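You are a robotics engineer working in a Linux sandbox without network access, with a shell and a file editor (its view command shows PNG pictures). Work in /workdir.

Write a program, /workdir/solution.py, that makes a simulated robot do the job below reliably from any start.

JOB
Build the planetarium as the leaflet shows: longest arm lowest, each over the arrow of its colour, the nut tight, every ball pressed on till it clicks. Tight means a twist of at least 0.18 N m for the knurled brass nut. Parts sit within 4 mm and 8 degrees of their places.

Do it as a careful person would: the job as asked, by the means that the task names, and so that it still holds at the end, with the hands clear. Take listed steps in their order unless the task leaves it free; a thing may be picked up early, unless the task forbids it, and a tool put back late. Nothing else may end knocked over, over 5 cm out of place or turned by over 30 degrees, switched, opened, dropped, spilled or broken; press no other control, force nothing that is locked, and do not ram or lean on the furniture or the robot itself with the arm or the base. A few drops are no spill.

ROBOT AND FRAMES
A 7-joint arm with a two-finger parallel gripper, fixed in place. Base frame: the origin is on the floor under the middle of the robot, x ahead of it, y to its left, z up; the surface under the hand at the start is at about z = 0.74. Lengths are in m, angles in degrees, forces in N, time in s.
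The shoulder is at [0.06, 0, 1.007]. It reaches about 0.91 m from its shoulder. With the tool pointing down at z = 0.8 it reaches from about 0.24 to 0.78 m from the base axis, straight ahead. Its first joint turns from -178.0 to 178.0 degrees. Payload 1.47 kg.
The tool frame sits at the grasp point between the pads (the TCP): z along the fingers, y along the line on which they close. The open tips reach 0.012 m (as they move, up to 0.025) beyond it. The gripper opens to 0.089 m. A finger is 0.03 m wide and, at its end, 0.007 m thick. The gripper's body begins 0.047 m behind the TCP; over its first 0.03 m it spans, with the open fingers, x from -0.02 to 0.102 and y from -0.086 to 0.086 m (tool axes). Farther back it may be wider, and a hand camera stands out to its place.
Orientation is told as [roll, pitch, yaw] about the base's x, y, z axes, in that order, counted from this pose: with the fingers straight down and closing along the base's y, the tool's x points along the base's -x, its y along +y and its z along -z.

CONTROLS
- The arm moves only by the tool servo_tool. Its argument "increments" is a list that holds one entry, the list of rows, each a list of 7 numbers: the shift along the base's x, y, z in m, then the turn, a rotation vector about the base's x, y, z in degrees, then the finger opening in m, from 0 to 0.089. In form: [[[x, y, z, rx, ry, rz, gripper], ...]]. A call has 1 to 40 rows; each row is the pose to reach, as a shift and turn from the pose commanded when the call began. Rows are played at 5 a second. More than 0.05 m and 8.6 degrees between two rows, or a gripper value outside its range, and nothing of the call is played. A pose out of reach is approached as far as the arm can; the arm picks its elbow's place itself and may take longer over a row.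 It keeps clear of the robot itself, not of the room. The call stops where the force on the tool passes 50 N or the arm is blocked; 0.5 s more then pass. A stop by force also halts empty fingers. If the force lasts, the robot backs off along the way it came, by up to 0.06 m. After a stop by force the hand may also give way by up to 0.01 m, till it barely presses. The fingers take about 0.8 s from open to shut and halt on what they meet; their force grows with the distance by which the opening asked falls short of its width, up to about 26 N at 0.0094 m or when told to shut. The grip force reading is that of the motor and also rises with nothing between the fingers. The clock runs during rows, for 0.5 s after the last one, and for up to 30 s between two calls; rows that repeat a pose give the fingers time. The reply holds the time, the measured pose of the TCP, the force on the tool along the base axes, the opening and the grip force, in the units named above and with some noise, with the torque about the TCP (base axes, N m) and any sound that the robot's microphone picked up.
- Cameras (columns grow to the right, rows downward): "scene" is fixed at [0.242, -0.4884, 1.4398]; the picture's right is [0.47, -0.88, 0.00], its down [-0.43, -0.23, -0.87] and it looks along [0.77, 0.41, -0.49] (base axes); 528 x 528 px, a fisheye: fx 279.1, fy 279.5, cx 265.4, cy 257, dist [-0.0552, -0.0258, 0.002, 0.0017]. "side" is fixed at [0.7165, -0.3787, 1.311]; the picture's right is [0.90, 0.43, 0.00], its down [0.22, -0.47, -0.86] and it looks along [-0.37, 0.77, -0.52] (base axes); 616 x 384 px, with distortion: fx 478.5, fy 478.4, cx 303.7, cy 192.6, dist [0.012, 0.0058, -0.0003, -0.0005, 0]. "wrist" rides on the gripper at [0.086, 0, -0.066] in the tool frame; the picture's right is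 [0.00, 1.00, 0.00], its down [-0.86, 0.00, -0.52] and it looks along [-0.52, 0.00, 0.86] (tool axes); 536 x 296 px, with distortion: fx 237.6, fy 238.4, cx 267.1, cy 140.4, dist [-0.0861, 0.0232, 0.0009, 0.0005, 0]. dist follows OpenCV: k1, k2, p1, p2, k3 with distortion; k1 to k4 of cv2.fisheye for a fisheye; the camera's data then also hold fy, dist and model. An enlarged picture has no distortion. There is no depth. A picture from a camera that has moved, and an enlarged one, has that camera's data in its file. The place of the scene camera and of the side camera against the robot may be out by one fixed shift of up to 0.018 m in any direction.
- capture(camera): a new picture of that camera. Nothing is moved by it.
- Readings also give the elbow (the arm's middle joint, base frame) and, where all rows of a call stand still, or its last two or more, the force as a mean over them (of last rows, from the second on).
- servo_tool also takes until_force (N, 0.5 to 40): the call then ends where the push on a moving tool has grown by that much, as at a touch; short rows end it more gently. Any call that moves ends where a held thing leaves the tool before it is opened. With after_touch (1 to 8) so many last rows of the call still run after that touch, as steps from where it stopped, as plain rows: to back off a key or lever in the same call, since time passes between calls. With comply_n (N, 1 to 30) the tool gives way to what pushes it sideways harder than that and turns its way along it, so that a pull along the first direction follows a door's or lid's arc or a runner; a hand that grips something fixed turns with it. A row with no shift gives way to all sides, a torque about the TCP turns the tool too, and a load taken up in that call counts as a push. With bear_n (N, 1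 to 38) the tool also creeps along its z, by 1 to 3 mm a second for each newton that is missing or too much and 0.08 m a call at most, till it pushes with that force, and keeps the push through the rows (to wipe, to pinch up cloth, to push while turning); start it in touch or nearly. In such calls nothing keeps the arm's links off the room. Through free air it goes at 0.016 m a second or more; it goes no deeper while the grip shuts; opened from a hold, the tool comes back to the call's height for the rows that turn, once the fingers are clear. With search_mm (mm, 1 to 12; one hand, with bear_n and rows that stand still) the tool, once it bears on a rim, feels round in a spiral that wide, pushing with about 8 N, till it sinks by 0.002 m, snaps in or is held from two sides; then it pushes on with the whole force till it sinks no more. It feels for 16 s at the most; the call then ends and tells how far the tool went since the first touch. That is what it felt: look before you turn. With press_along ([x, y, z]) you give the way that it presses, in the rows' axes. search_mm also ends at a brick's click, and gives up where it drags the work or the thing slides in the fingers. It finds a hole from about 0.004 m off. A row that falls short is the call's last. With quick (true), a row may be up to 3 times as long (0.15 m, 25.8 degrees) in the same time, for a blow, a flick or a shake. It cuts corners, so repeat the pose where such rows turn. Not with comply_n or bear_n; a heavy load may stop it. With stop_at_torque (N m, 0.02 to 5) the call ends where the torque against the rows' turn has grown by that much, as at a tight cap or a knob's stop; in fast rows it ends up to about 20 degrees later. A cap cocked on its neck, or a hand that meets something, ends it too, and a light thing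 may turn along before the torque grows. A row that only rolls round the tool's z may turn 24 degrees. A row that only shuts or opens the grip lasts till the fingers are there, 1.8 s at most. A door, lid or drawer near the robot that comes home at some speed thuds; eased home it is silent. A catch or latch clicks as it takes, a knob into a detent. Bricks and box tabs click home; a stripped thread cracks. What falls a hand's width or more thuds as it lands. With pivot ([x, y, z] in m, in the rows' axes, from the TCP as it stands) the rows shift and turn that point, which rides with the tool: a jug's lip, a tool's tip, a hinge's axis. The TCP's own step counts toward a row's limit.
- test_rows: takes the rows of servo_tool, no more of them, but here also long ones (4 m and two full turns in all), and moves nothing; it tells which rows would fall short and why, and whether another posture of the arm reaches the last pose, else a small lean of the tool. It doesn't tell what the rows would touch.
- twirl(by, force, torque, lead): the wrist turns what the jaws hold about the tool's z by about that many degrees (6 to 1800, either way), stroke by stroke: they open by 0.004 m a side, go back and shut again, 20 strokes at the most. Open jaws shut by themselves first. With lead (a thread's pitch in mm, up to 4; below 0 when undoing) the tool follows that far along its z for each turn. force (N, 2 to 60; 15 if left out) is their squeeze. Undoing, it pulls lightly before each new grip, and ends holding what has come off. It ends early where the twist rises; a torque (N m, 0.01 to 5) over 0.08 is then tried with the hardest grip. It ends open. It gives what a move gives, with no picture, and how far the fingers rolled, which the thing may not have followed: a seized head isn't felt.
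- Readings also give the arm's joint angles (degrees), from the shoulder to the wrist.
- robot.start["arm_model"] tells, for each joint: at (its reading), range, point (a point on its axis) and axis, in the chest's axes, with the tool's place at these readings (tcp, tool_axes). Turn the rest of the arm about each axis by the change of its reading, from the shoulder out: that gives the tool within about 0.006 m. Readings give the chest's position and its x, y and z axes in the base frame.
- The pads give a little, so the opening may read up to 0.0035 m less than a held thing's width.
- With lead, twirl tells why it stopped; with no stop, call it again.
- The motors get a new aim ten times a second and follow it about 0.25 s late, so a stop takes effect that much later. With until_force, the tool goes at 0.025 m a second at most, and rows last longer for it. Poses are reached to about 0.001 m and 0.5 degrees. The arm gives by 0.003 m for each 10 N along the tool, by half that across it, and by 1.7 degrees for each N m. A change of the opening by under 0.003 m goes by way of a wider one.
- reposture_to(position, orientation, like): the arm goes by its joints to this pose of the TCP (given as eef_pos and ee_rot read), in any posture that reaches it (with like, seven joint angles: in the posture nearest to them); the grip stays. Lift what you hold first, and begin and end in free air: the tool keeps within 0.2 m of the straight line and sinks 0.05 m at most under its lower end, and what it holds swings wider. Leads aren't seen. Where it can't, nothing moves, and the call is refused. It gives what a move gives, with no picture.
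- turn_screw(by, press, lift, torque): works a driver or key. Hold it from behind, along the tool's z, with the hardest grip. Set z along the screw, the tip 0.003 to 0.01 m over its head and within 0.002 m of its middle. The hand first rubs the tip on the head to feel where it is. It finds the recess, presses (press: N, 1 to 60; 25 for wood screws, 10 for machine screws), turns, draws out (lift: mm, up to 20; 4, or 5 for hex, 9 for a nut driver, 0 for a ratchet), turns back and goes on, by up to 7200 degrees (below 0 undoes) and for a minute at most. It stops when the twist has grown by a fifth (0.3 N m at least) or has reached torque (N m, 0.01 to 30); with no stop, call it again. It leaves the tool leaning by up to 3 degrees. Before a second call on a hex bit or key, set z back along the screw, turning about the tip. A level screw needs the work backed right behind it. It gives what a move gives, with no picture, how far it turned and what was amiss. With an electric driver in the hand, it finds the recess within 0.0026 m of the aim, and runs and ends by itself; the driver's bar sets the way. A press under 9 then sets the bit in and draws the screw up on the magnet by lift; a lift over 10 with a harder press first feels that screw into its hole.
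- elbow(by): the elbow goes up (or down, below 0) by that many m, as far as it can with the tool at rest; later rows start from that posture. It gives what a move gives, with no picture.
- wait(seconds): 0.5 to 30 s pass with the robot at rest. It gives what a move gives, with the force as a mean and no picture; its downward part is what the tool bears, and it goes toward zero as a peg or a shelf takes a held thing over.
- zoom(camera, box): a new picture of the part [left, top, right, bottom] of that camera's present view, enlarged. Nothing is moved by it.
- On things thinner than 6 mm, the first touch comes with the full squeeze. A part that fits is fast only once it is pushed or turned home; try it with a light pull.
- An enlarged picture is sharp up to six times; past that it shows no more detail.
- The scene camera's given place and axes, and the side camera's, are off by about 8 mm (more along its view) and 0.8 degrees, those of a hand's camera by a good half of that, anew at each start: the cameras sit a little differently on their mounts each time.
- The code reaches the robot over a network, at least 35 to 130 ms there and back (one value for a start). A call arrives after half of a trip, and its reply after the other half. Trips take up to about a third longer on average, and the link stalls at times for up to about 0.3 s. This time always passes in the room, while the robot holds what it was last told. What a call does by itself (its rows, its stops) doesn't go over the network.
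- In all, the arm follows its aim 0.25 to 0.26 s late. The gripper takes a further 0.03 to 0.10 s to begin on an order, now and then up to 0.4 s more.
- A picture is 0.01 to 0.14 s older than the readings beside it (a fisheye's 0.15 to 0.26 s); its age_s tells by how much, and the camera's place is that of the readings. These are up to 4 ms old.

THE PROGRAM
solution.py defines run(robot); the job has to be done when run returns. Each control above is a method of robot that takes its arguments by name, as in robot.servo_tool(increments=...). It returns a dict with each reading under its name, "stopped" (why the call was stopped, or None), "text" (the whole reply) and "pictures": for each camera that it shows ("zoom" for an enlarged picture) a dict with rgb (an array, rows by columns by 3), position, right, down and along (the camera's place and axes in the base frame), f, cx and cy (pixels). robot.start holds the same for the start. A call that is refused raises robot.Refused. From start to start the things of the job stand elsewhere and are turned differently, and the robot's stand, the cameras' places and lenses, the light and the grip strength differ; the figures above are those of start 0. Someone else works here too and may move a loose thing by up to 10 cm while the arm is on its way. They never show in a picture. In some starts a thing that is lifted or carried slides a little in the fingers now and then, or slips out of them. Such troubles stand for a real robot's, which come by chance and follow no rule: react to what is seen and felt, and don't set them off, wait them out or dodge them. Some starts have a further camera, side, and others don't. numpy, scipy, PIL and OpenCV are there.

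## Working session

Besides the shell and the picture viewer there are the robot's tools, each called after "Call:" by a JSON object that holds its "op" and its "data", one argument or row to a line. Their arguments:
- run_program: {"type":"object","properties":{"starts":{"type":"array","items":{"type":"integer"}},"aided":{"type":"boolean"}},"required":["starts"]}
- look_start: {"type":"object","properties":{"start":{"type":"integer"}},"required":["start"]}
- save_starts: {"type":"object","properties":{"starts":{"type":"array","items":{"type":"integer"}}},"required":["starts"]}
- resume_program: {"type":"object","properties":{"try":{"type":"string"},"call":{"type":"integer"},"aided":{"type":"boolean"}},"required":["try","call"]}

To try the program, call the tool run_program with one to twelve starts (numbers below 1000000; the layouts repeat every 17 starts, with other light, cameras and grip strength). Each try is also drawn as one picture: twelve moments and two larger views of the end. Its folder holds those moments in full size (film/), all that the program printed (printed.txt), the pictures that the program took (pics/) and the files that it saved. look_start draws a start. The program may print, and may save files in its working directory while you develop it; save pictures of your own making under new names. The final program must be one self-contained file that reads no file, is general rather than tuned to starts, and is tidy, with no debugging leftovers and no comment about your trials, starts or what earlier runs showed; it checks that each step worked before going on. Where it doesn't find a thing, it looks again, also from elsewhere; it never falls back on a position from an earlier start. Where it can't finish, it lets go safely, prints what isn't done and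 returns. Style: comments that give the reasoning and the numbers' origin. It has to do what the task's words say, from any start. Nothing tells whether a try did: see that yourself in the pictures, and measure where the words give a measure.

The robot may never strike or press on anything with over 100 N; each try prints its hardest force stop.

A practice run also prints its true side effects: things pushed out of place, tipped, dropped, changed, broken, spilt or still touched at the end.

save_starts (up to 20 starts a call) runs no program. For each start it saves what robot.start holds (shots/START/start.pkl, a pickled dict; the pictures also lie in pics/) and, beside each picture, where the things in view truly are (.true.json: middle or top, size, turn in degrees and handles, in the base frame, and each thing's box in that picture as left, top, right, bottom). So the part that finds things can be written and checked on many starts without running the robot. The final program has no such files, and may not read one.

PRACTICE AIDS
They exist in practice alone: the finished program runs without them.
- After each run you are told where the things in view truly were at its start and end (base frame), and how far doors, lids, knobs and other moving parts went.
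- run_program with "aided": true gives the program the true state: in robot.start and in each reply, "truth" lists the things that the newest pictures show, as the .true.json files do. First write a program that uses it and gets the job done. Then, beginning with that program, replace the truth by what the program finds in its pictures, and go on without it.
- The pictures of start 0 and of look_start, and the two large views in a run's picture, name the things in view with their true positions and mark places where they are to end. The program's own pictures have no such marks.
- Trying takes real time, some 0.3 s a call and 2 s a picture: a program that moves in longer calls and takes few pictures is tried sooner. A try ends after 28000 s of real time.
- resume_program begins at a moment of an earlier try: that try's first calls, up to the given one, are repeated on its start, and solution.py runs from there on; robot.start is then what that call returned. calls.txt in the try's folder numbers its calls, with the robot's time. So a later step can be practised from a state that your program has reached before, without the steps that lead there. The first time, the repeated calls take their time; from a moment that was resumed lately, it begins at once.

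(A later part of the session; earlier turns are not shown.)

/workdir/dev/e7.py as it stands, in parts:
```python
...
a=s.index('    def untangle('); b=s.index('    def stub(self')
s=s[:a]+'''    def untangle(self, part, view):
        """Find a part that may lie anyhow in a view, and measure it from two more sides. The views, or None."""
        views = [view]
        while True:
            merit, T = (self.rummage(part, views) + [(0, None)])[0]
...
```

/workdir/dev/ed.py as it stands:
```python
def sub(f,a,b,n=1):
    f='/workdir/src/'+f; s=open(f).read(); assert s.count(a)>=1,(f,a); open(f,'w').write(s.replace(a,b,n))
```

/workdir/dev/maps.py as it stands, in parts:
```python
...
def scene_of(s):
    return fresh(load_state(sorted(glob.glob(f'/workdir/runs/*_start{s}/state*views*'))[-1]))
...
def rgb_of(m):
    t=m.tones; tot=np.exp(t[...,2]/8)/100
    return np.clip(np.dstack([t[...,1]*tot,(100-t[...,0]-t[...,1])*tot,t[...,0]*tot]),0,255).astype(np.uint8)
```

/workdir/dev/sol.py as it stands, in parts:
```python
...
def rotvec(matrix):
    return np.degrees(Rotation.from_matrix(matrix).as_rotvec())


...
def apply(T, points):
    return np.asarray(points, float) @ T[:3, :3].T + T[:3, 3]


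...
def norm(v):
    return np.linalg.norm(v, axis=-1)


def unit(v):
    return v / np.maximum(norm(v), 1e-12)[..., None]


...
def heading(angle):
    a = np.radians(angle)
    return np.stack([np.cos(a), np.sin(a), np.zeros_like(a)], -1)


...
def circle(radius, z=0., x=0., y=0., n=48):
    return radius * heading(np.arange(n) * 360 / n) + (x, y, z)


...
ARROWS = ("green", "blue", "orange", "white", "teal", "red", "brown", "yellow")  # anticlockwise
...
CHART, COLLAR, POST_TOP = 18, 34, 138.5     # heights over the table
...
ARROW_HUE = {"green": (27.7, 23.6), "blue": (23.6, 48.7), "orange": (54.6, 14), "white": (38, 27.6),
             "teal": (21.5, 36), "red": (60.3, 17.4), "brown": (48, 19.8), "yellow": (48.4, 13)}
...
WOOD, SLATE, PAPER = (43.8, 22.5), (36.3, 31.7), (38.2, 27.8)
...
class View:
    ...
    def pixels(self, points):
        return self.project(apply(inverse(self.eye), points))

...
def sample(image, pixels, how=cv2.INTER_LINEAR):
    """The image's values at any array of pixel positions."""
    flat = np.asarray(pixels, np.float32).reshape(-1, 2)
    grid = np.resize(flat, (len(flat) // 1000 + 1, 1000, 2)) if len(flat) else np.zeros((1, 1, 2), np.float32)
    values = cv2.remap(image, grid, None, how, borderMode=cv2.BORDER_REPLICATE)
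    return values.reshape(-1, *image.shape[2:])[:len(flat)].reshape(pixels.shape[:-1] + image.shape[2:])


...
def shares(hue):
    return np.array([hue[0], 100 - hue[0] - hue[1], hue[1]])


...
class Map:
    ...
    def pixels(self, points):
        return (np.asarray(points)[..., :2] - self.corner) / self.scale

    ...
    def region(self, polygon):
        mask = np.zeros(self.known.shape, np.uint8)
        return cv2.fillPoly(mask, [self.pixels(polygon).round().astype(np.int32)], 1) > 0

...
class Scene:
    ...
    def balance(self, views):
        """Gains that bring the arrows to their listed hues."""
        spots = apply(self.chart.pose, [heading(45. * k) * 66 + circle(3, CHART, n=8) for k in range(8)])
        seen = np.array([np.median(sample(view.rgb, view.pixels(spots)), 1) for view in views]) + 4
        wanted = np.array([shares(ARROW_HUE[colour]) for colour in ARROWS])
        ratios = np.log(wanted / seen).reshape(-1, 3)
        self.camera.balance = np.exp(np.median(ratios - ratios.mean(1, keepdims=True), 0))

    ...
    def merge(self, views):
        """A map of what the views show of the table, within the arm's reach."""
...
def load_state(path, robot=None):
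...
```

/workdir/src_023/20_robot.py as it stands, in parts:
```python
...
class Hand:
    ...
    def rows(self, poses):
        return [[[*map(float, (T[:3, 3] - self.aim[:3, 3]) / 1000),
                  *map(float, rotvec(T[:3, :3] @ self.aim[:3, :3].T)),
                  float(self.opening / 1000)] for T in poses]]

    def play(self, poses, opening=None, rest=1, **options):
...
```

```bash
cd /workdir; cat > /tmp/e1.py <<'EOF'
from ed import sub
sub('20_robot.py','''        return [[[*map(float, (T[:3, 3] - self.aim[:3, 3]) / 1000),
                  *map(float, rotvec(T[:3, :3] @ self.aim[:3, :3].T)),
                  float(self.opening / 1000)] for T in poses]]
''','''        rows, last = [], np.zeros(3)
        for T in poses:
            turn = rotvec(T[:3, :3] @ self.aim[:3, :3].T)
            # A path that is only tested may go on past half a turn.
            last = turn if norm(turn - last) < 180 else turn - 360 * unit(turn)
            rows.append([*((T - self.aim)[:3, 3] / 1000).tolist(), *last.tolist(), float(self.opening / 1000)])
        return [rows]
''')
EOF
cd dev; PYTHONPATH=. python3 /tmp/e1.py; cd ..; grep -n "white planet\|moon\|brown planet" runs/023_start108/out.txt | cut -c1-190 | head -70
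```

```text
41:[76 74s]    cand white planet [ 97.95 552.97 758.29] 0.4 0.44 1
42:[76 74s]    cand white planet [100.57 554.75 758.3 ] 0.4 0.42 1
43:[76 74s]    cand white planet [ 96.85 547.9  758.33] 0.45 0.42 1
44:[76 74s]    cand white planet [546.39 616.24 752.38] 0.52 0.37 1
45:[76 74s]    cand brown planet [552.79 398.92 749.83] 1.0 0.79 1
46:[76 74s]    cand brown planet [586.24 670.95 749.83] 0.52 0.66 1
47:[76 74s]    cand moon [ 238.35 -181.72  748.47] 0.28 0.38 1
48:[76 74s]    cand moon [ 373.13 -221.49  748.39] 0.32 0.37 1
49:[76 74s]    cand moon [ 295.46 -240.2   748.46] 0.57 0.36 1
50:[76 74s]    cand moon [-129.06  210.96  748.17] 0.5 0.33 1
78:[76 74s] found brown planet [552.79 398.92 749.83] 0.0 0.91
81:[76 74s] lead brown planet 0.44 [586.24 670.95 749.83]
86:[76 74s]    cand white planet [ 97.95 552.97 758.29] 0.4 0.44 1
87:[76 74s]    cand white planet [100.57 554.75 758.3 ] 0.4 0.42 1
88:[76 74s]    cand white planet [ 96.85 547.9  758.33] 0.45 0.42 1
89:[76 74s]    cand white planet [546.39 616.24 752.38] 0.52 0.37 1
90:[76 74s]    cand moon [ 238.35 -181.72  748.47] 0.28 0.38 1
91:[76 74s]    cand moon [ 373.13 -221.49  748.39] 0.32 0.37 1
92:[76 74s]    cand moon [ 295.46 -240.2   748.46] 0.57 0.36 1
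93:[76 74s]    cand moon [-129.06  210.96  748.17] 0.5 0.33 1
117:[76 74s] found white planet [ 96.85 547.9  758.33] 0.0 0.32
118:[76 74s] found moon [ 295.46 -240.2   748.46] 0.0 0.38
119:[76 74s] lead white planet 0.29 [ 97.95 552.97 758.29]
120:[76 74s] lead white planet 0.29 [100.57 554.75 758.3 ]
121:[76 74s] lead moon 0.32 [-129.06  210.96  748.17]
122:[76 74s] lead moon 0.21 [ 373.13 -221.49  748.39]
136:[80 108s] fenced white planet 303.54 False
137:[80 108s] fenced brown planet 91.15 False
138:[80 108s] fenced moon 445.51 False
142:[83 118s] review ['white arm', 'white planet', 'moon', 'blue planet', 'teal planet', 'yellow planet', 'orange planet', 'ring']
146:[83 118s]    cand white planet [101.22 554.55 758.32] 0.43 0.44 1
147:[83 118s]    cand white planet [101.55 554.42 758.31] 0.4 0.43 1
148:[83 118s]    cand moon [ 79.8  545.41 754.32] 0.37 0.35 1
149:[83 118s]    cand moon [185.36 484.79 754.37] 0.59 0.35 1
185:[107 167s] review ['white planet', 'moon', 'blue planet', 'teal planet', 'yellow planet', 'orange planet', 'ring']
186:[107 167s]    cand white planet [187.58 336.8  752.33] 0.36 0.33 1
187:[107 167s]    cand white planet [181.15 232.15 752.32] 0.46 0.31 1
188:[107 167s]    cand moon [295.87 404.16 756.84] 0.44 0.31 1
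189:[107 167s]    cand moon [279.94 389.11 756.84] 0.35 0.29 1
190:[107 167s]    cand moon [114.41 412.24 748.3 ] 0.38 0.28 1
191:[107 167s]    cand moon [109.52 266.79 748.38] 0.65 0.24 1
225:[135 220s] review ['white planet', 'moon', 'blue planet', 'teal planet', 'yellow planet', 'orange planet', 'ring']
226:[135 220s]    cand white planet [547.34 642.73 752.27] 0.37 0.27 1
227:[135 220s]    cand white planet [547.42 619.52 752.38] 0.62 0.24 1
228:[135 220s]    cand white planet [547.34 619.6  752.34] 0.62 0.24 1
229:[135 220s]    cand white planet [554.58 634.7  752.38] 0.43 0.2 1
230:[135 220s]    cand moon [450.2  558.76 756.83] 0.43 0.18 1
231:[135 220s]    cand moon [702.92 310.1  748.33] 0.43 0.18 1
264:[169 277s] review ['white planet', 'moon', 'blue planet', 'teal planet', 'yellow planet', 'orange planet', 'ring']
265:[169 277s]    cand white planet [ 85.09 551.44 758.3 ] 0.59 0.32 1
266:[169 277s]    cand white planet [ 96.27 552.74 758.2 ] 0.41 0.31 1
267:[169 277s]    cand white planet [ 96.55 543.81 758.5 ] 0.48 0.31 1
268:[169 277s]    cand moon [ 78.54 548.1  754.46] 0.78 0.38 1
269:[169 277s]    cand moon [100.83 570.51 756.74] 0.58 0.26 1
270:[169 277s]    cand moon [129.   506.51 754.3 ] 0.48 0.25 1
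271:[169 277s]    cand moon [107.29 528.17 754.3 ] 0.39 0.24 1
284:[169 277s] found moon [ 78.54 548.1  754.46] 0.0 0.53
285:[169 277s] lead moon 0.34 [100.83 570.51 756.74]
286:[169 277s] lead moon 0.28 [129.   506.51 754.3 ]
287:[169 277s] lead moon 0.22 [107.29 528.17 754.3 ]
304:[197 328s] review ['white planet', 'blue planet', 'teal planet', 'yellow planet', 'orange planet', 'ring']
305:[197 328s]    cand white planet [636.89 746.29 752.39] 0.33 0.37 1
306:[197 328s]    cand white planet [597.58 640.37 752.4 ] 0.55 0.33 1
307:[197 328s]    cand white planet [544.43 620.71 752.44] 0.43 0.32 1
336:[220 369s] review ['white planet', 'blue planet', 'teal planet', 'yellow planet', 'orange planet', 'ring']
365:[249 418s] review ['white planet', 'blue planet', 'teal planet', 'yellow planet', 'orange planet', 'ring']
366:[249 418s]    cand white planet [ 70.78 450.64 752.31] 0.24 0.31 1
367:[249 418s]    cand white planet [-49.11 570.88 752.38] 0.3 0.3 1
368:[249 418s]    cand white planet [ 79.49 545.51 758.3 ] 0.48 0.29 1
396:[277 462s] review ['white planet', 'blue planet', 'teal planet', 'yellow planet', 'orange planet', 'ring']
```

View /workdir/runs/023_start108/film.png

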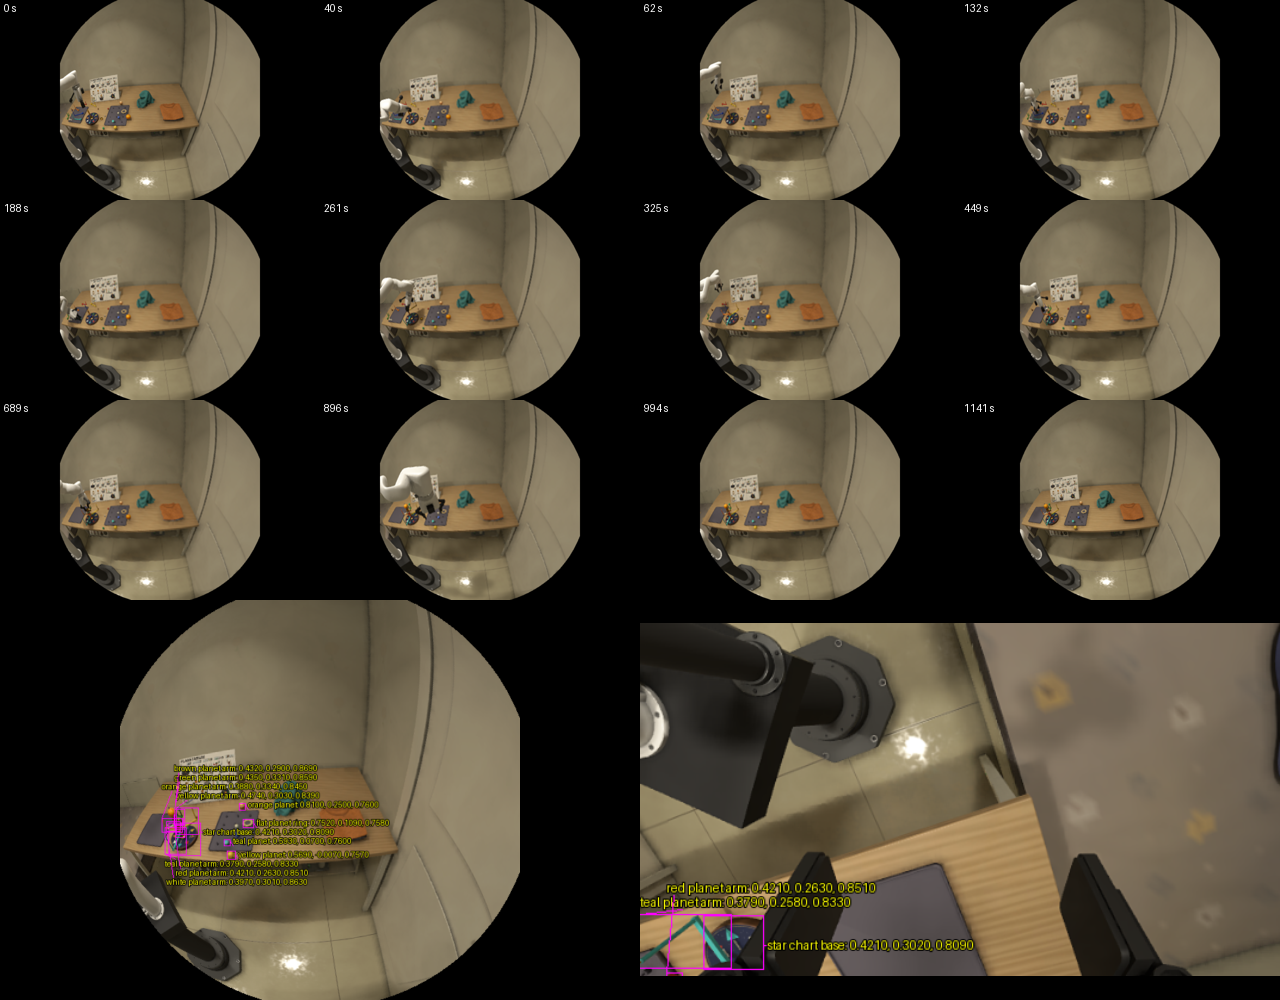

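```bash
cd /workdir; grep -v " cand \|lead " runs/023_start108/out.txt | head -48 | cut -c1-200; cat src/50_survey.py
```

```text
[2 2s]   reposture [  47.4  -43.3   -0.7  158.4  -19.3   45.3 -136.1] 0.87
[12 14s]   reposture [  12.5   -6.7   -1.5  115.8   19.4   87.1 -132.1] 1.5
[16 20s]   reposture [ 60.9 -11.2   3.4 127.  -18.2  73.8 -58.5] 3.62
[20 26s]   reposture [   7.8   43.4    1.2   60.1   36.4   92.4 -114.4] 1.2
[29 36s]   reposture [  9.6 -41.1  -1.2 161.7  49.1  38.7 -79.9] 1.2
[31 38s] calibrated 0.99 [420.74 301.87 740.34] 46.0 [-1.69  2.63  3.07]
[33 43s]   reposture [ -42.6   11.1   -2.    86.    15.8   87.1 -106. ] 1.99
[57 61s]   reposture [  37.8   11.4    2.    85.5   15.    87.3 -105.4] 2.0
[73 72s]   reposture [  91.8   11.3    4.2   85.8   14.6   87.  -105.1] 4.2
[76 74s] wood [41.68 24.4  46.56]
[76 74s] peg tray 0.52
[76 74s] plain tray 0.61
[76 74s] [261.73 551.79 740.35] 45.05 0.93
[76 74s] leaflet 0.76
[76 74s] [718.49 469.56 740.34] -39.3 [-0.  -0.  -0.3] 0.51
[76 74s] found blue arm [337.93 496.64 746.68] 153.23 0.89
[76 74s] found teal arm [276.89 408.7  746.81] 134.98 0.7
[76 74s] found yellow arm [514.35 585.04 740.31] -72.66 0.61
[76 74s] found orange arm [290.65 620.86 746.26] 112.8 0.75
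[76 74s] found red arm [389.73 718.8  739.98] -50.01 0.85
[76 74s] found green arm [ 62.67 616.17 740.25] 57.65 0.71
[76 74s] found brown arm [186.09 737.87 740.22] 110.41 0.64
[76 74s] found sun [734.35   2.07 765.23] -0.0 0.89
[76 74s] found red planet [651.1  293.63 750.75] -0.0 0.97
[76 74s] found nut [516.5  214.19 740.22] 0.0 0.77
[76 74s] found brown planet [552.79 398.92 749.83] 0.0 0.91
[76 74s] found green planet [470.48  75.17 752.63] 0.0 0.67
[76 74s] found white arm [-122.17  203.28  740.34] -104.91 0.28
[76 74s] found orange planet [809.91 252.22 760.5 ] 0.0 0.37
[76 74s] found yellow planet [565.42  -7.85 757.65] -0.0 0.4
[76 74s] found teal planet [903.84  51.36 754.88] -0.0 0.27
[76 74s] found white planet [ 96.85 547.9  758.33] 0.0 0.32
[76 74s] found moon [ 295.46 -240.2   748.46] 0.0 0.38
[77 106s]   reposture [ 36.1 -11.2  -0.6 120.4   9.2  62.3 -48.1] 0.87
[80 108s] chart 1.0 [420.84 301.79 740.35] [ 0.1  -0.08  0.  ] [-0.    0.   -0.02]
[80 108s] fenced teal arm 132.22 False
[80 108s] fenced yellow arm 127.8 False
[80 108s] fenced orange arm 203.73 False
[80 108s] fenced red arm 200.11 False
[80 108s] fenced green arm 364.72 False
[80 108s] fenced white arm 440.48 False
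[80 108s] fenced brown arm 360.42 False
[80 108s] fenced nut 77.24 False
[80 108s] fenced sun 357.32 False
[80 108s] fenced red planet 111.55 False
[80 108s] fenced green planet 145.18 False
[80 108s] fenced white planet 303.54 False
[80 108s] fenced brown planet 91.15 False

# ------------------------------------------------------------------ finding things

def spot_chart(view, table, hiding=()):
    """A rough pose of the chart in a view, or None: eight bright spots in a ring,
    whose colours come in the arrows' order."""
    scale, height = 3., table + CHART
    corner = view.on_plane(np.array([view.width / 2, view.height / 2]), height)[:2] - 600
    clear = view.depths(hiding) > 1e3
    rgb = view.plan(cv2.blur(view.rgb, (2, 2)), corner, (400, 400), scale, height)
    known = view.plan(clear.astype(np.float32), corner, (400, 400), scale, height)
    light = np.log(rgb.max(-1) + np.float32(10))
    offsets = grid(90, scale)
    ring = (np.abs(norm(offsets) - 66) < 7).astype(np.float32)
    ring /= ring.sum()
    wave = ring * np.exp(8j * np.radians(bearing(offsets)))
    wave -= ring * wave.sum()
    eightfold = cv2.filter2D(light, -1, wave.real) + 1j * cv2.filter2D(light, -1, wave.imag)
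    score = (np.abs(eightfold) * (cv2.filter2D(known, -1, ring) > 0.7)).astype(np.float32)
    wanted = np.array([ARROW_HUE[colour] for colour in ARROWS])
    for column, row in peaks(score, 15, 4):
        yaw = np.angle(eightfold[row, column], deg=True) / 8
        spots = (column, row) + 66 / scale * heading(yaw + 45 * np.arange(8))[:, :2]
        hues = tone(sample(rgb, spots))[:, :2]
        shown = np.nonzero(sample(known, spots) > 0.5)[0]
        if score[row, column] < 0.08 or len(shown) < 6:
            continue
        agreement = [np.corrcoef(*((h - h.mean(0)).ravel() for h in (hues[shown], wanted[shown - k])))[0, 1] for k in range(8)]
        if max(agreement) > 0.9:
            return pose(rot((yaw + 45 * np.argmax(agreement)) * Z), (*(corner + scale * np.array([column, row])), table))
    return None


class Scene:
    """The robot and what it knows of the table."""

    def __init__(self, robot):
        self.hand = Hand(robot)
        self.camera = Camera(self.hand)
        self.chart = Chart()
        self.room = Room(self.hand, self.chart)
        self.post = Post(self.chart)
        self.arms = {colour: Arm(colour) for colour in ARMS}
        self.balls = {colour: Ball(colour) for colour in RADIUS}
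        self.nut, self.ring = Nut(), Ring()
        self.parts = [*self.arms.values(), self.nut, *self.balls.values(), self.ring]      # in the leaflet's order
        self.cloths, self.bumps = Heap(1), Heap(0)      # bumps are what the fingers have met unforeseen
        self.room.things = {thing.name: thing for thing in [self.chart, self.post] + self.parts}
        self.room.things.update(cloths=self.cloths, bumps=self.bumps)

    def azimuth(self, point):
        return bearing(point - self.hand.chain.shoulder)

    def overhead(self, azimuth, out=520, height=420):
        """A pose high over the table with the camera turned sideways, so that the picture's
        width spans the arm's reach and its upper half, clear of the fingers, looks straight down."""
        spot = self.hand.chain.shoulder * (1, 1, 0) + out * heading(azimuth) + self.room.table * Z
        side = 90 if self.hand.joints[6] > 0 else -90
        return self.camera.viewpoint(spot, height, azimuth + side, 16, up=15)

    def find_chart(self):
        """Look for the base from high up, first where it was last seen."""
        first = self.azimuth((self.hand.pose if self.chart.pose is None else self.chart.pose)[:3, 3])
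        held = [part for part in self.parts if part.grip is not None]
        for turn in (None, 0, 12, -12, 25, 50, 75, -25, -50, -75, 100, -100):
            if turn is None or self.room.travel(self.overhead(first + turn)):
                T = spot_chart(self.camera.take(), self.room.table, held)
                if T is not None:
                    return self.move_model(T)
        raise Trouble("the star chart was not found")

    def move_model(self, T):
        """The base is found at a new pose; what is built on it has gone along."""
        for part in self.parts:
            if part.seated:
                part.pose = T @ inverse(self.chart.pose) @ part.pose
        self.chart.pose = T

    def calibrate(self):
        """Measure how the camera really sits on the hand, along with the chart's pose.
        The views differ in side, slant, distance and the chart's place in the picture,
        so that no error of the one can pass for an error of the other."""
        chart, camera = self.chart, self.camera
        camera.mount = MOUNT
        stations = [(25, -25, 300, 6, -10), (40, -8, 400, 15, 25), (60, -28, 380, 3, 22),
                    (80, 25, 300, 14, -24), (90, -20, 300, 6, -20), (100, 40, 380, 14, 25),
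                    (120, 8, 270, 10, 15), (145, 25, 380, 15, -25), (165, 42, 330, 14, 15)]
        middle, side, views = apply(chart.pose, CHART * Z), np.sign(self.hand.joints[6] + 1e-3), []
        for turn, lean, distance, up, right in stations:
            yaw = self.azimuth(middle) + side * turn
            if any(self.room.travel(camera.viewpoint(middle, distance, yaw, k * lean, up, side * right), rest=3)
                   for k in (1, 0.6)):
                views.append(camera.frame(apply(chart.pose, circle(85, CHART)), 15))
        rough = [spot_chart(view, self.room.table) for view in views]
        if sum(T is not None for T in rough) < 5:
            return False
        start = [T for T in rough if T is not None][-1]
        start[:3, 3] = np.median([T[:3, 3] for T in rough if T is not None], 0)
        chart.pose = start
        for slack in (10, 3):
            T, mount = chart.pose, camera.mount
            x, share = match_edges(chart, views, lambda x, view: inverse(view.tool @ nudged(mount, x[6:])) @ nudged(T, x),
                                   (20, 20, 20, 0.01, 0.01, 5, 8, 8, 8, 2, 2, 2), slack, [self.post])
            chart.pose, camera.mount = nudged(T, x), nudged(mount, x[6:])
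        log("calibrated", share, chart.pose[:3, 3], bearing(chart.pose[:3, 0]), (camera.mount - MOUNT)[:3, 3])
        if share < 0.9:     # someone may have moved the base meanwhile
            return False
        self.room.table = chart.pose[2, 3]
        self.balance(views)
        return True

    def sweep(self, azimuths, **where):
        """Pictures of the table, two side by side from each station."""
        now = self.azimuth(self.hand.pose[:3, 3])
        views = []
        for azimuth in sorted(azimuths, reverse=bool(now > np.mean(azimuths))):
            if self.room.travel(self.overhead(azimuth, **where), OPEN):
                views += [self.camera.take(np.array(box) * np.tile(self.camera.size, 2))
                          for box in ((0, 0, 0.54, 0.54), (0.46, 0, 1, 0.54))]
        return views

    def balance(self, views):
        """Gains that bring the arrows to their listed hues."""
        spots = apply(self.chart.pose, [heading(45. * k) * 66 + circle(3, CHART, n=8) for k in range(8)])
        seen = np.array([np.median(sample(view.rgb, view.pixels(spots)), 1) for view in views]) + 4
        wanted = np.array([shares(ARROW_HUE[colour]) for colour in ARROWS])
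        ratios = np.log(wanted / seen).reshape(-1, 3)
        self.camera.balance = np.exp(np.median(ratios - ratios.mean(1, keepdims=True), 0))

    def rebalance(self, plan):
        """The light on the chart may differ a little from that on the table, so the wood has the last word."""
        seen = np.median(plan.tones[(likeness(plan.tones, WOOD, 1.5) > 0.3) & plan.known], 0)
        log("wood", seen)
        self.camera.balance = self.camera.balance * shares(WOOD) / shares(seen)

    def map_fixtures(self, plan):
        """Enter the trays with their pegs, the leaflet and the cloths."""
        room, tones, views = self.room, plan.tones, plan.views
        wood = likeness(tones, WOOD, 1.2) > 0.4
        light = tones[..., 2] - np.median(tones[..., 2][wood & plan.known])
        slate = (likeness(tones, SLATE, 1.2) > 0.45) & (light > -10) & (light < 1) & (tones[..., 1] > 28.2)
        paper = (tones[..., 0] < 40.5) & (light > -1.5) & ~slate
        pegs = [(x, y) for x in (-102, -34, 34, 102) for y in (-70, 0, 70)]
        for tray in (Tray("peg tray", 230, pegs), Tray("plain tray", 270, [])):
            T, agreement = plan.rectangle(slate, wood, tray.half)
            log(tray.name, agreement)
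            if agreement > 0.6:
                tray.pose, share = fit(tray, shifted(T, room.table * Z), views, (8, 8, 0.01, 0.01, 0.01, 3), 8)
                log(tray.pose[:3, 3], bearing(tray.pose[:3, 0]), share)
                room.things[tray.name] = tray
                room.trays.append(tray)
                slate &= ~plan.region(apply(tray.pose, tray.marks[0]))
        leaflet = Leaflet()
        T, agreement = plan.rectangle(paper, wood & ~paper, np.array([212, 55]), open_side=True)
        log("leaflet", agreement)
        if agreement > 0.5:
            T = shifted(T, room.table * Z - 55 * T[:3, 1])
            leaflet.pose, share = fit(leaflet, T, views, (10, 10, 0.01, 0.01, 0.01, 3), 14, axes=T[:3, :3])
            log(leaflet.pose[:3, 3], bearing(leaflet.pose[:3, 0]), rotvec(T[:3, :3].T @ leaflet.pose[:3, :3]), share)
            room.things[leaflet.name] = leaflet
        # Any other large coloured patch is taken for a heap of cloth, up to 50 mm high.
        coloured = (norm(tones[..., :2] - WOOD) > 9.5) & (norm(tones[..., :2] - SLATE) > 7)
        for outline in plan.patches(coloured, 14, 50, 8000):
            depth = cv2.distanceTransform(plan.region(outline).astype(np.uint8), cv2.DIST_L2, 3)[::10, ::10] * plan.scale
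            rows, columns = np.nonzero(depth > 8)
            radii = np.minimum(depth[rows, columns], 25)
            middles = plan.places(10 * np.column_stack([columns, rows]), room.table) + radii[:, None] * Z
            self.cloths.enter(np.column_stack([middles, radii]))

    def merge(self, views):
        """A map of what the views show of the table, within the arm's reach."""
        shoulder = self.hand.chain.shoulder
        middles = [self.azimuth(view.eye[:3, 3]) for view in views]
        sector = np.vstack([shoulder + r * heading(np.linspace(min(middles) - 20, max(middles) + 20, 30))
                            for r in (150, 950)])
        tall = [thing for thing in self.room.things.values() if thing.seated or isinstance(thing, Leaflet)]
        return Map(views, self.room.table + 11, sector.min(0), sector.max(0), tall)

    def whole_table(self):
        """The parts lie within 65 degrees of the base, as seen from the shoulder."""
        return self.azimuth(self.chart.pose[:3, 3]) + np.arange(-70, 71, 14)

    def map_table(self):
        views = self.sweep(self.whole_table())
        self.rebalance(self.merge(views))
        self.map_fixtures(self.merge(views))
        plan = self.merge(views)
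        self.locate(self.parts, plan)
        # A part can be set down for a new grip on bare wood or well inside a tray. The floor
        # has the wood's hue too, so only what lies between things on the table counts.
        standing = [thing.spheres()[:, :2] for thing in self.room.things.values()
                    if thing.pose is not None and (thing not in self.parts or thing.merit > 0.5)]
        standing += [apply(tray.pose, tray.marks[0])[:, :2] for tray in self.room.trays]
        level = plan.region(cv2.convexHull(np.vstack(standing).astype(np.float32))[:, 0])
        level &= (likeness(plan.tones, WOOD, 1.5) > 0.3) & plan.known
        level = cv2.blur(level.astype(np.float32), (50, 50)) > 0.8
        for tray in self.room.trays:
            level &= ~plan.region(apply(tray.pose, tray.marks[0] * (*(1 + 35 / tray.half), 1)))
            level |= plan.region(apply(tray.pose, tray.marks[0] * (*(1 - 40 / tray.half), 1)))
        self.spots = plan.places(14 * np.argwhere(level[::14, ::14])[:, ::-1])
        self.spots[:, 2] = self.room.ground(self.spots)
        self.room.fog = 0
        keep(self, views)

    def lying(self, part, place, yaw=0.):
        """The pose of a part that rests at a place."""
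        lift = part.radius + 1.5 if isinstance(part, Ball) else 10 * (isinstance(part, Ring) and not part.tumbled)
        return pose(rot(yaw * Z), (*place[:2], self.room.ground(place) + lift))

    def candidates(self, part, plan, ground, allowed):
        """(merit, pose) for the places in a map where the part's edges can be fitted."""
        found = []
        for score, place in plan.discs(part, ground, allowed, 4):
            yaw, beam = plan.beam(part, place) if isinstance(part, Arm) else (0, 1)
            views = plan.witnesses(place)[:2]
            if beam < 0.3 or not views or any(merit > 1.15 * score ** 0.4 for merit, _ in found):
                continue
            # What stands higher than the map's plane is drawn shifted in it.
            height = self.lying(part, place)[2, 3] + part.top[1]
            place = views[0].on_plane(views[0].pixels(np.array([*place[:2], plan.height])), height)
            T = snap(part, self.lying(part, place, yaw), views[0], 0.4 * part.top[0] + 4)
            T, share = fit(part, T, views, (4, 4, 1.5, 0.3, 0.3, 4 * isinstance(part, Arm) + 0.1), 2)
            log("   cand", part.name, T[:3, 3], share, score, beam)
            found.append((share * score ** 0.4, T))
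        return found

    def locate(self, parts, plan, thresholds=(0.5, 0.2)):
        """Give each of the parts its best place in the map, no place twice, and its other
        places as leads. Returns the parts that found no place; they keep their poses."""
        ground = likeness(plan.tones, WOOD, 1.3) > 0.35
        for tray in self.room.trays:
            ground |= plan.region(apply(tray.pose, tray.marks[0] * (1.03, 1.03, 1)))
        allowed = cv2.blur((ground & plan.known).astype(np.float32), (50, 50)) > 0.25
        allowed &= cv2.erode(plan.known.astype(np.uint8), np.ones((7, 7), np.uint8)) > 0
        pegs = np.vstack([np.empty((0, 4))] + [tray.spheres() for tray in self.room.trays])
        for thing in self.room.things.values():
            if thing.pose is not None and thing.merit > 0.4 and not (thing in parts or thing in self.room.trays):
                allowed &= ~plan.footprint(thing.spheres()[thing.spheres()[:, 2] < self.room.table + 30], 1)
        # The second round looks again for those whose likeliest places were all other things.
        parts = list(parts)
        for least in thresholds:
            found = []
            for part in parts:
                part.oriented = True        # most balls stand upright
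                barred = part.ruled_out if isinstance(part, Ring) else np.vstack([part.ruled_out, pegs])
                found += [(merit, part, T) for merit, T in
                          self.candidates(part, plan, ground, allowed & ~plan.footprint(barred, 0)) if merit > 0.2]
            # A small part's outline may fit some piece of a large one, so size counts too.
            for merit, part, T in sorted(found, key=lambda e: -50 * e[0] - e[1].length - e[1].top[0]):
                if not sample(allowed.astype(np.uint8), plan.pixels(T[:3, 3]), cv2.INTER_NEAREST):
                    continue
                if part not in parts:
                    part.leads.append(T)
                    log("lead", part.name, merit, T[:3, 3])
                elif merit > least:
                    part.pose, part.merit, part.leads = T, merit, []
                    parts.remove(part)
                    log("found", part.name, T[:3, 3], bearing(T[:3, 0]), merit)
                    if merit > 0.4:
                        allowed &= ~plan.footprint(part.spheres(), 3)
        return parts
```

```bash
cd /workdir; cat src/45_map.py; grep -h "wood\|tray 0\.\|leaflet 0\." runs/023_start1*/out.txt | cut -d']' -f2- | paste - - - - | cut -c1-150; cat dev/maps.py
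```

```text
# ------------------------------------------------------------------ maps of the table

def tone(rgb, balance=1.):
    """Hue and, as a third value, brightness on a scale where like steps are alike in weight."""
    rgb = np.asarray(rgb, np.float32) * np.float32(balance) + 4
    total = rgb.sum(-1)
    return np.stack([100 * rgb[..., 0] / total, 100 * rgb[..., 2] / total, 8 * np.log(total)], -1)


def shares(hue):
    return np.array([hue[0], 100 - hue[0] - hue[1], hue[1]])


def likeness(tones, hue, spread=1.):
    """0 to 1 for how well tones match a hue or a range of hues. Sheen pales a colour,
    so more is allowed that way."""
    ends = np.float32(hue).reshape(-1, 2)
    span, away = ends[-1] - ends[0], ends.mean(0) - np.float32(PAPER) + 1e-3
    off, along = tones[..., :2] - ends[0], unit(away)
    if span.any():
        off -= np.clip(off @ span / (span @ span), 0, 1)[..., None] * span
    paler = off @ along / float(1.7 + 0.17 * norm(away))
    aside = off @ (along[::-1] * np.float32((1, -1))) / float(1.5 + 0.05 * norm(away))
    return np.exp(-(paler ** 2 + aside ** 2) / (2 * spread ** 2))


def distinct(a, b):
    """0 to 1 for how clearly two tones differ."""
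    square = ((a - b) ** 2).sum(-1)
    return square / (square + 9)


def grid(radius, scale):
    span = np.arange(-int(radius / scale), int(radius / scale) + 1) * scale
    return np.stack(np.meshgrid(span, span), -1).astype(np.float32)


def slid(image, step):
    """The image that holds, at each pixel, the value found one step (columns, rows) away."""
    return cv2.warpAffine(image, np.column_stack([np.eye(2), step]), image.shape[1::-1],
                          flags=cv2.INTER_LINEAR | cv2.WARP_INVERSE_MAP)


def peaks(score, spacing, count):
    """(column, row) of the highest local maxima."""
    rows, columns = np.nonzero((score > 0) & (score >= cv2.dilate(score, np.ones((spacing, spacing), np.uint8))))
    best = np.argsort(-score[rows, columns])[:count]
    return np.column_stack([columns[best], rows[best]])


class Map:
    """Views merged into one picture from above, true to scale at the height where
    hubs and small balls lie."""

    def __init__(self, views, height, low, high, hiding=(), scale=1.5):
        self.views, self.contrasts = views, None
        self.corner, self.scale, self.height = np.array(low[:2], float), scale, height
        shape = tuple(int(n) for n in (np.subtract(high, low)[1::-1] / scale))
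        total, weights = np.zeros(shape + (3,), np.float32), np.zeros(shape, np.float32)
        for view in views:
            # Each view counts most in its middle, and not at all where the table is hidden.
            clear = np.pad(view.depths(hiding) > 1e3, 1).astype(np.uint8)
            weight = (cv2.distanceTransform(clear, cv2.DIST_L2, 3)[1:-1, 1:-1] / 100) ** 3
            shrink = scale * view.f / (view.eye[2, 3] - height)
            rgb = cv2.GaussianBlur(view.rgb, (0, 0), shrink / 2.5) if shrink > 1.5 else view.rgb
            weight = view.plan(weight, self.corner, shape, scale, height)
            total += weight[..., None] * view.plan(rgb, self.corner, shape, scale, height)
            weights += weight
        self.known = weights > 1e-4
        total /= np.maximum(weights, 1e-4)[..., None]
        self.tones = tone(cv2.GaussianBlur(total, (0, 0), 0.7), views[0].source.balance)

    def pixels(self, points):
        return (np.asarray(points)[..., :2] - self.corner) / self.scale

    def places(self, pixels, z=0.):
        xy = self.corner + self.scale * np.asarray(pixels, float)
        return np.concatenate([xy, np.full(xy.shape[:-1] + (1,), z)], -1)

    def witnesses(self, place):
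        """The views that show a place on the map, the most squarely first."""
        point = np.array([*place[:2], self.height])
        margin = {view: np.minimum(view.pixels(point), (view.width, view.height) - view.pixels(point)).min()
                  for view in self.views}
        return sorted((view for view in self.views if margin[view] > 12), key=margin.get, reverse=True)

    def patches(self, mask, closing, opening, least):
        """Outlines of the large regions of a mask, in mm; closing and opening in mm, least in mm^2."""
        mask = (mask & self.known).astype(np.uint8)
        for how, size in ((cv2.MORPH_OPEN, 4), (cv2.MORPH_CLOSE, closing), (cv2.MORPH_OPEN, opening)):
            mask = cv2.morphologyEx(mask, how, (norm(grid(size / 2, self.scale)) <= size / 2).astype(np.uint8))
        outlines = [self.places(c[:, 0])[:, :2].astype(np.float32)
                    for c in cv2.findContours(mask, cv2.RETR_EXTERNAL, cv2.CHAIN_APPROX_SIMPLE)[0]]
        return sorted((c for c in outlines if cv2.contourArea(c) > least), key=cv2.contourArea, reverse=True)

    def rectangle(self, inside, outside, half, open_side=False):
        """The pose of the rectangle that best has the one mask in it and the other round it
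        (but for its +y side, if that is open), and the mean agreement, up to 1."""
        coarse = 6.
        inside, outside = (cv2.resize((mask & self.known).astype(np.float32), None, None, self.scale / coarse,
                                      self.scale / coarse, cv2.INTER_AREA) for mask in (inside, outside))
        offsets = grid(norm(half) + 30, coarse)
        best = (0, None)
        for yaw in range(0, 360 if open_side else 180, 3):
            local = offsets @ rot(yaw * Z)[:2, :2].astype(np.float32)
            depth = (half - np.abs(local)).min(-1)
            within = ((depth > 0) & (depth < 50)).astype(np.float32)
            band = ((depth <= 0) & (depth > -20) & ~(open_side & (local[..., 1] > half[1]))).astype(np.float32)
            score = (cv2.filter2D(inside - outside / 2, -1, within / within.sum(), borderType=cv2.BORDER_CONSTANT)
                     + cv2.filter2D(outside - inside / 2, -1, band / band.sum(), borderType=cv2.BORDER_CONSTANT)) / 2
            _, value, _, spot = cv2.minMaxLoc(score)
            if value > best[0]:
                best = value, pose(rot(yaw * Z), self.places((np.add(spot, 0.5) * coarse / self.scale) - 0.5))
        return best[::-1]

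    def region(self, polygon):
        mask = np.zeros(self.known.shape, np.uint8)
        return cv2.fillPoly(mask, [self.pixels(polygon).round().astype(np.int32)], 1) > 0

    def edges(self):
        """For six directions, how clearly the tone changes over 4 mm that way."""
        if self.contrasts is None:
            steps = 2.2 / self.scale * heading(np.arange(0, 180, 30))[:, :2]
            self.contrasts = [distinct(slid(self.tones, step), slid(self.tones, -step)) for step in steps]
        return self.contrasts

    def footprint(self, spheres, margin):
        mask = np.zeros(self.known.shape, np.uint8)
        for (column, row), radius in zip(self.pixels(spheres).round().astype(int), spheres[:, 3]):
            cv2.circle(mask, (int(column), int(row)), int((radius + margin) / self.scale), 1, -1)
        return mask > 0

    def discs(self, part, ground, allowed, count):
        """The likeliest places of a round thing of the part's hue and size, with their scores.
        ground masks what such a thing may stand on, allowed where its middle may be."""
        radius = part.top[0]
        if isinstance(part, Ball):      # seen aslant and from nearer, a ball covers more of the map
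            radius *= 1.03 + radius / 400
        hole = part.hole + 1 if part.hole else 0
        distance = norm(grid(radius, self.scale))
        kernel = ((distance >= hole) & (distance <= 0.85 * radius)).astype(np.float32)
        match = cv2.filter2D(likeness(self.tones, part.hue, 1.1), -1, kernel / kernel.sum())
        steps = (radius / self.scale * heading(np.arange(0, 360, 30))[:, :2]).round()
        rim = sum(slid(self.edges()[k % 6], step) for k, step in enumerate(steps)) / 12
        score = rim * np.sqrt(np.maximum(match, 0)) * allowed
        found = []
        for column, row in peaks(score, int(radius / self.scale) | 1, 6 * count):
            place = self.places((column, row))
            inner = sample(self.tones, self.pixels(place + circle((hole + 1.4 * radius) / 2.2, n=16)))
            round_about = self.pixels(place + circle(radius + 6, n=16))
            stands_out = distinct(inner[:, None], sample(self.tones, round_about)).mean()
            standing = sample(ground.astype(np.float32), round_about).mean()
            found.append((score[row, column] * match[row, column] ** 0.5 * stands_out * min(1, 0.1 + 1.4 * standing), place))
        found.sort(key=lambda entry: -entry[0])
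        return [entry for entry in found[:count] if entry[0] > max(0.04, 0.3 * found[0][0])]

    def beam(self, arm, hub):
        """The direction in which a beam of the arm's hue and length leaves a hub, and how clear it is."""
        yaws = np.arange(0, 360, 1.5)
        middle = hub + np.arange(18, arm.length, 3.)[:, None, None] * heading(yaws)
        on, left, right = (sample(self.tones, self.pixels(middle + d * heading(yaws + 90))) for d in (0, 9, -9))
        score = (likeness(on, arm.hue, 1.6) ** 0.5 * np.minimum(distinct(on, left), distinct(on, right))).mean(0)
        score = ndimage.gaussian_filter1d(score, 1, mode="wrap")
        return yaws[score.argmax()], score.max()

 wood [43.78 22.6  47.27]	 peg tray 0.9	 plain tray 0.89	 leaflet 0.81
 wood [43.24 22.96 46.23]	 peg tray 0.9	 plain tray 0.85	 leaflet 0.77
 wood [42.71 23.71 47.11]	 peg tray 0.75	 plain tray 0.77	 leaflet 0.77
 wood [43.1  23.12 46.66]	 peg tray 0.88	 plain tray 0.88	 leaflet 0.77
 wood [42.36 23.54 47.63]	 peg tray 0.85	 plain tray 0.92	 leaflet 0.79
 wood [43.43 22.77 47.41]	 peg tray 0.91	 plain tray 0.86	 leaflet 0.85
 wood [43.29 23.24 46.03]	 peg tray 0.87	 plain tray 0.84	 leaflet 0.86
 wood [43.58 23.02 43.66]	 peg tray 0.9	 plain tray 0.89	 leaflet 0.8
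 wood [41.68 24.4  46.56]	 peg tray 0.52	 plain tray 0.61	 leaflet 0.76
 wood [42.87 23.22 46.83]	 peg tray 0.85	 plain tray 0.92	 leaflet 0.79
 wood [43.32 23.1  46.54]	 peg tray 0.86	 plain tray 0.88	 leaflet 0.82
 wood [43.76 22.76 45.46]	 peg tray 0.87	 plain tray 0.87	 leaflet 0.84
from sol import *
import glob
def fresh(sc):
    sc.__class__=Job
    sc.arms={c:Arm(c) for c in ARMS}; sc.balls={c:Ball(c) for c in RADIUS}; sc.nut,sc.ring=Nut(),Ring()
    sc.parts = [*sc.arms.values(), sc.nut, *sc.balls.values(), sc.ring]
    sc.room.things = {thing.name: thing for thing in [sc.chart, sc.post] + sc.parts}; sc.room.trays=[]; sc.cloths,sc.bumps=Heap(1),Heap(0); sc.room.things.update(cloths=sc.cloths,bumps=sc.bumps)
    return sc
def scene_of(s):
    return fresh(load_state(sorted(glob.glob(f'/workdir/runs/*_start{s}/state*views*'))[-1]))
def mapped(s):
    sc=scene_of(s); sc.sweep=lambda *a,**k:sc.views; _DEV['replay']=True; sc.map_table(); del sc.sweep; return sc
from sol import _DEV
def rgb_of(m):
    t=m.tones; tot=np.exp(t[...,2]/8)/100
    return np.clip(np.dstack([t[...,1]*tot,(100-t[...,0]-t[...,1])*tot,t[...,0]*tot]),0,255).astype(np.uint8)
```

```bash
cd /workdir/dev; cat > /tmp/m.py <<'EOF'
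from maps import *
import sol
sol.log=lambda *a:None
ims=[]
for s in (108,102,100):
    sc=scene_of(s); b1=sc.camera.balance.copy()
    w=float(0)
    m=sc.merge(sc.views)
    import re
    seen=np.array(re.search(r'wood \[(.*)\]',open(glob.glob(f'../runs/023_start{s}/out.txt')[0]).read()).group(1).split(),float)
    print(s,'balance after',b1,'before',b1/(shares(WOOD)/shares(seen)))
    # tones at the trays, leaflet
    im=rgb_of(m); ims.append(cv2.resize(im,(int(im.shape[1]*620/im.shape[0]),620),interpolation=cv2.INTER_AREA))
    full=load_state(glob.glob(f'../runs/023_start{s}/state*survey*')[0])
    for t in full.room.trays: print('  ',t.name,np.median(m.tones[m.region(apply(t.pose,t.marks[0]*.8))],0))
    if s==108: print('  peg tray', np.median(m.tones[m.region(circle(80,0,660,90))],0))
    spots = apply(sc.chart.pose, [heading(45. * k) * 66 + circle(3, CHART, n=8) for k in range(8)])
    print('   arrows',np.round(np.median(sample(m.tones,m.pixels(spots)),1)[:,:2]-np.array([ARROW_HUE[c] for c in ARROWS]),1).tolist())
cv2.imwrite('../v/a.png',np.hstack(ims))
EOF
PYTHONPATH=. python3 /tmp/m.py
```

```text
Traceback (most recent call last):
  File "/tmp/m.py", line 1, in <module>
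    from maps import *
  File "/workdir/dev/maps.py", line 1, in <module>
    from sol import *
  File "/workdir/dev/sol.py", line 10, in <module>
    import cv2
ModuleNotFoundError: No module named 'cv2'
```

View /workdir/v/a.png

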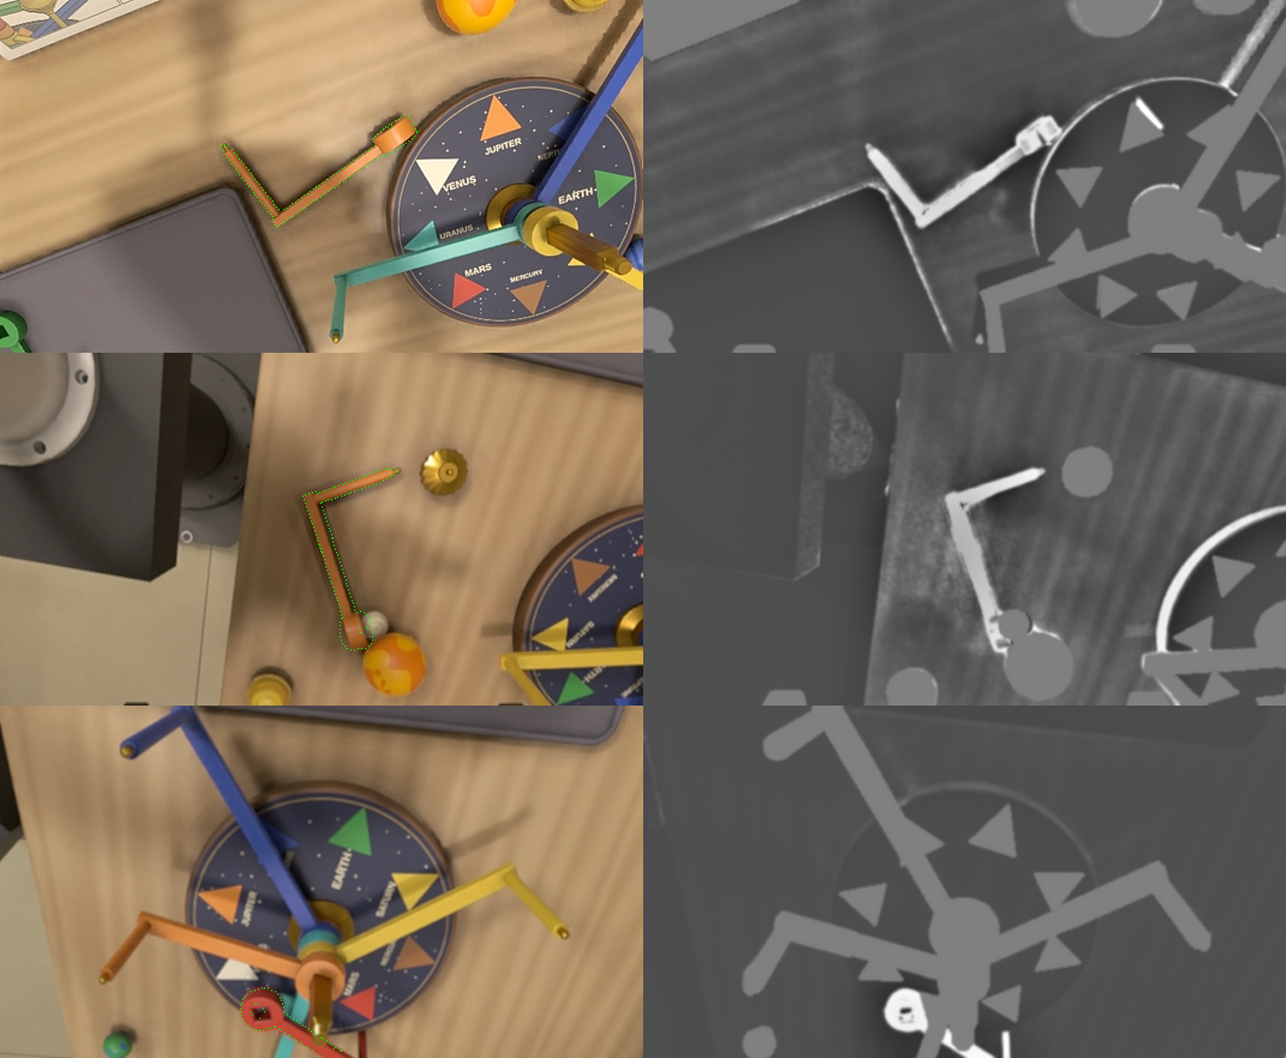

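```bash
cd /workdir/dev; cp /tmp/m.py m.py; python3 m.py
```

```text
108 balance after [1.06 0.99 0.93] before [1.   0.99 1.01]
   plain tray [38.96 29.1  42.23]
  peg tray [38.82 29.17 44.62]
   arrows [[2.0, -0.7], [1.2, -1.2], [2.4, -1.8], [1.1, -0.5], [2.8, -1.5], [0.5, -0.8], [2.0, -1.2], [2.4, -1.4]]
102 balance after [1.05 1.01 0.93] before [1.03 1.   0.99]
   peg tray [38.6  29.33 45.93]
   plain tray [38.72 29.09 43.43]
   arrows [[1.4, -1.2], [0.7, -0.8], [0.9, -0.9], [2.2, -1.8], [1.6, -1.1], [2.1, -1.8], [0.0, 0.3], [-0.1, 1.0]]
100 balance after [1.03 1.01 0.98] before [1.03 1.01 0.98]
   peg tray [37.05 30.95 44.7 ]
   plain tray [36.91 31.02 44.69]
   arrows [[0.5, 0.7], [-0.2, 0.7], [-1.2, 0.7], [-0.2, 0.6], [0.9, 0.6], [-1.3, 0.7], [-0.5, 0.8], [-1.6, 1.9]]
```

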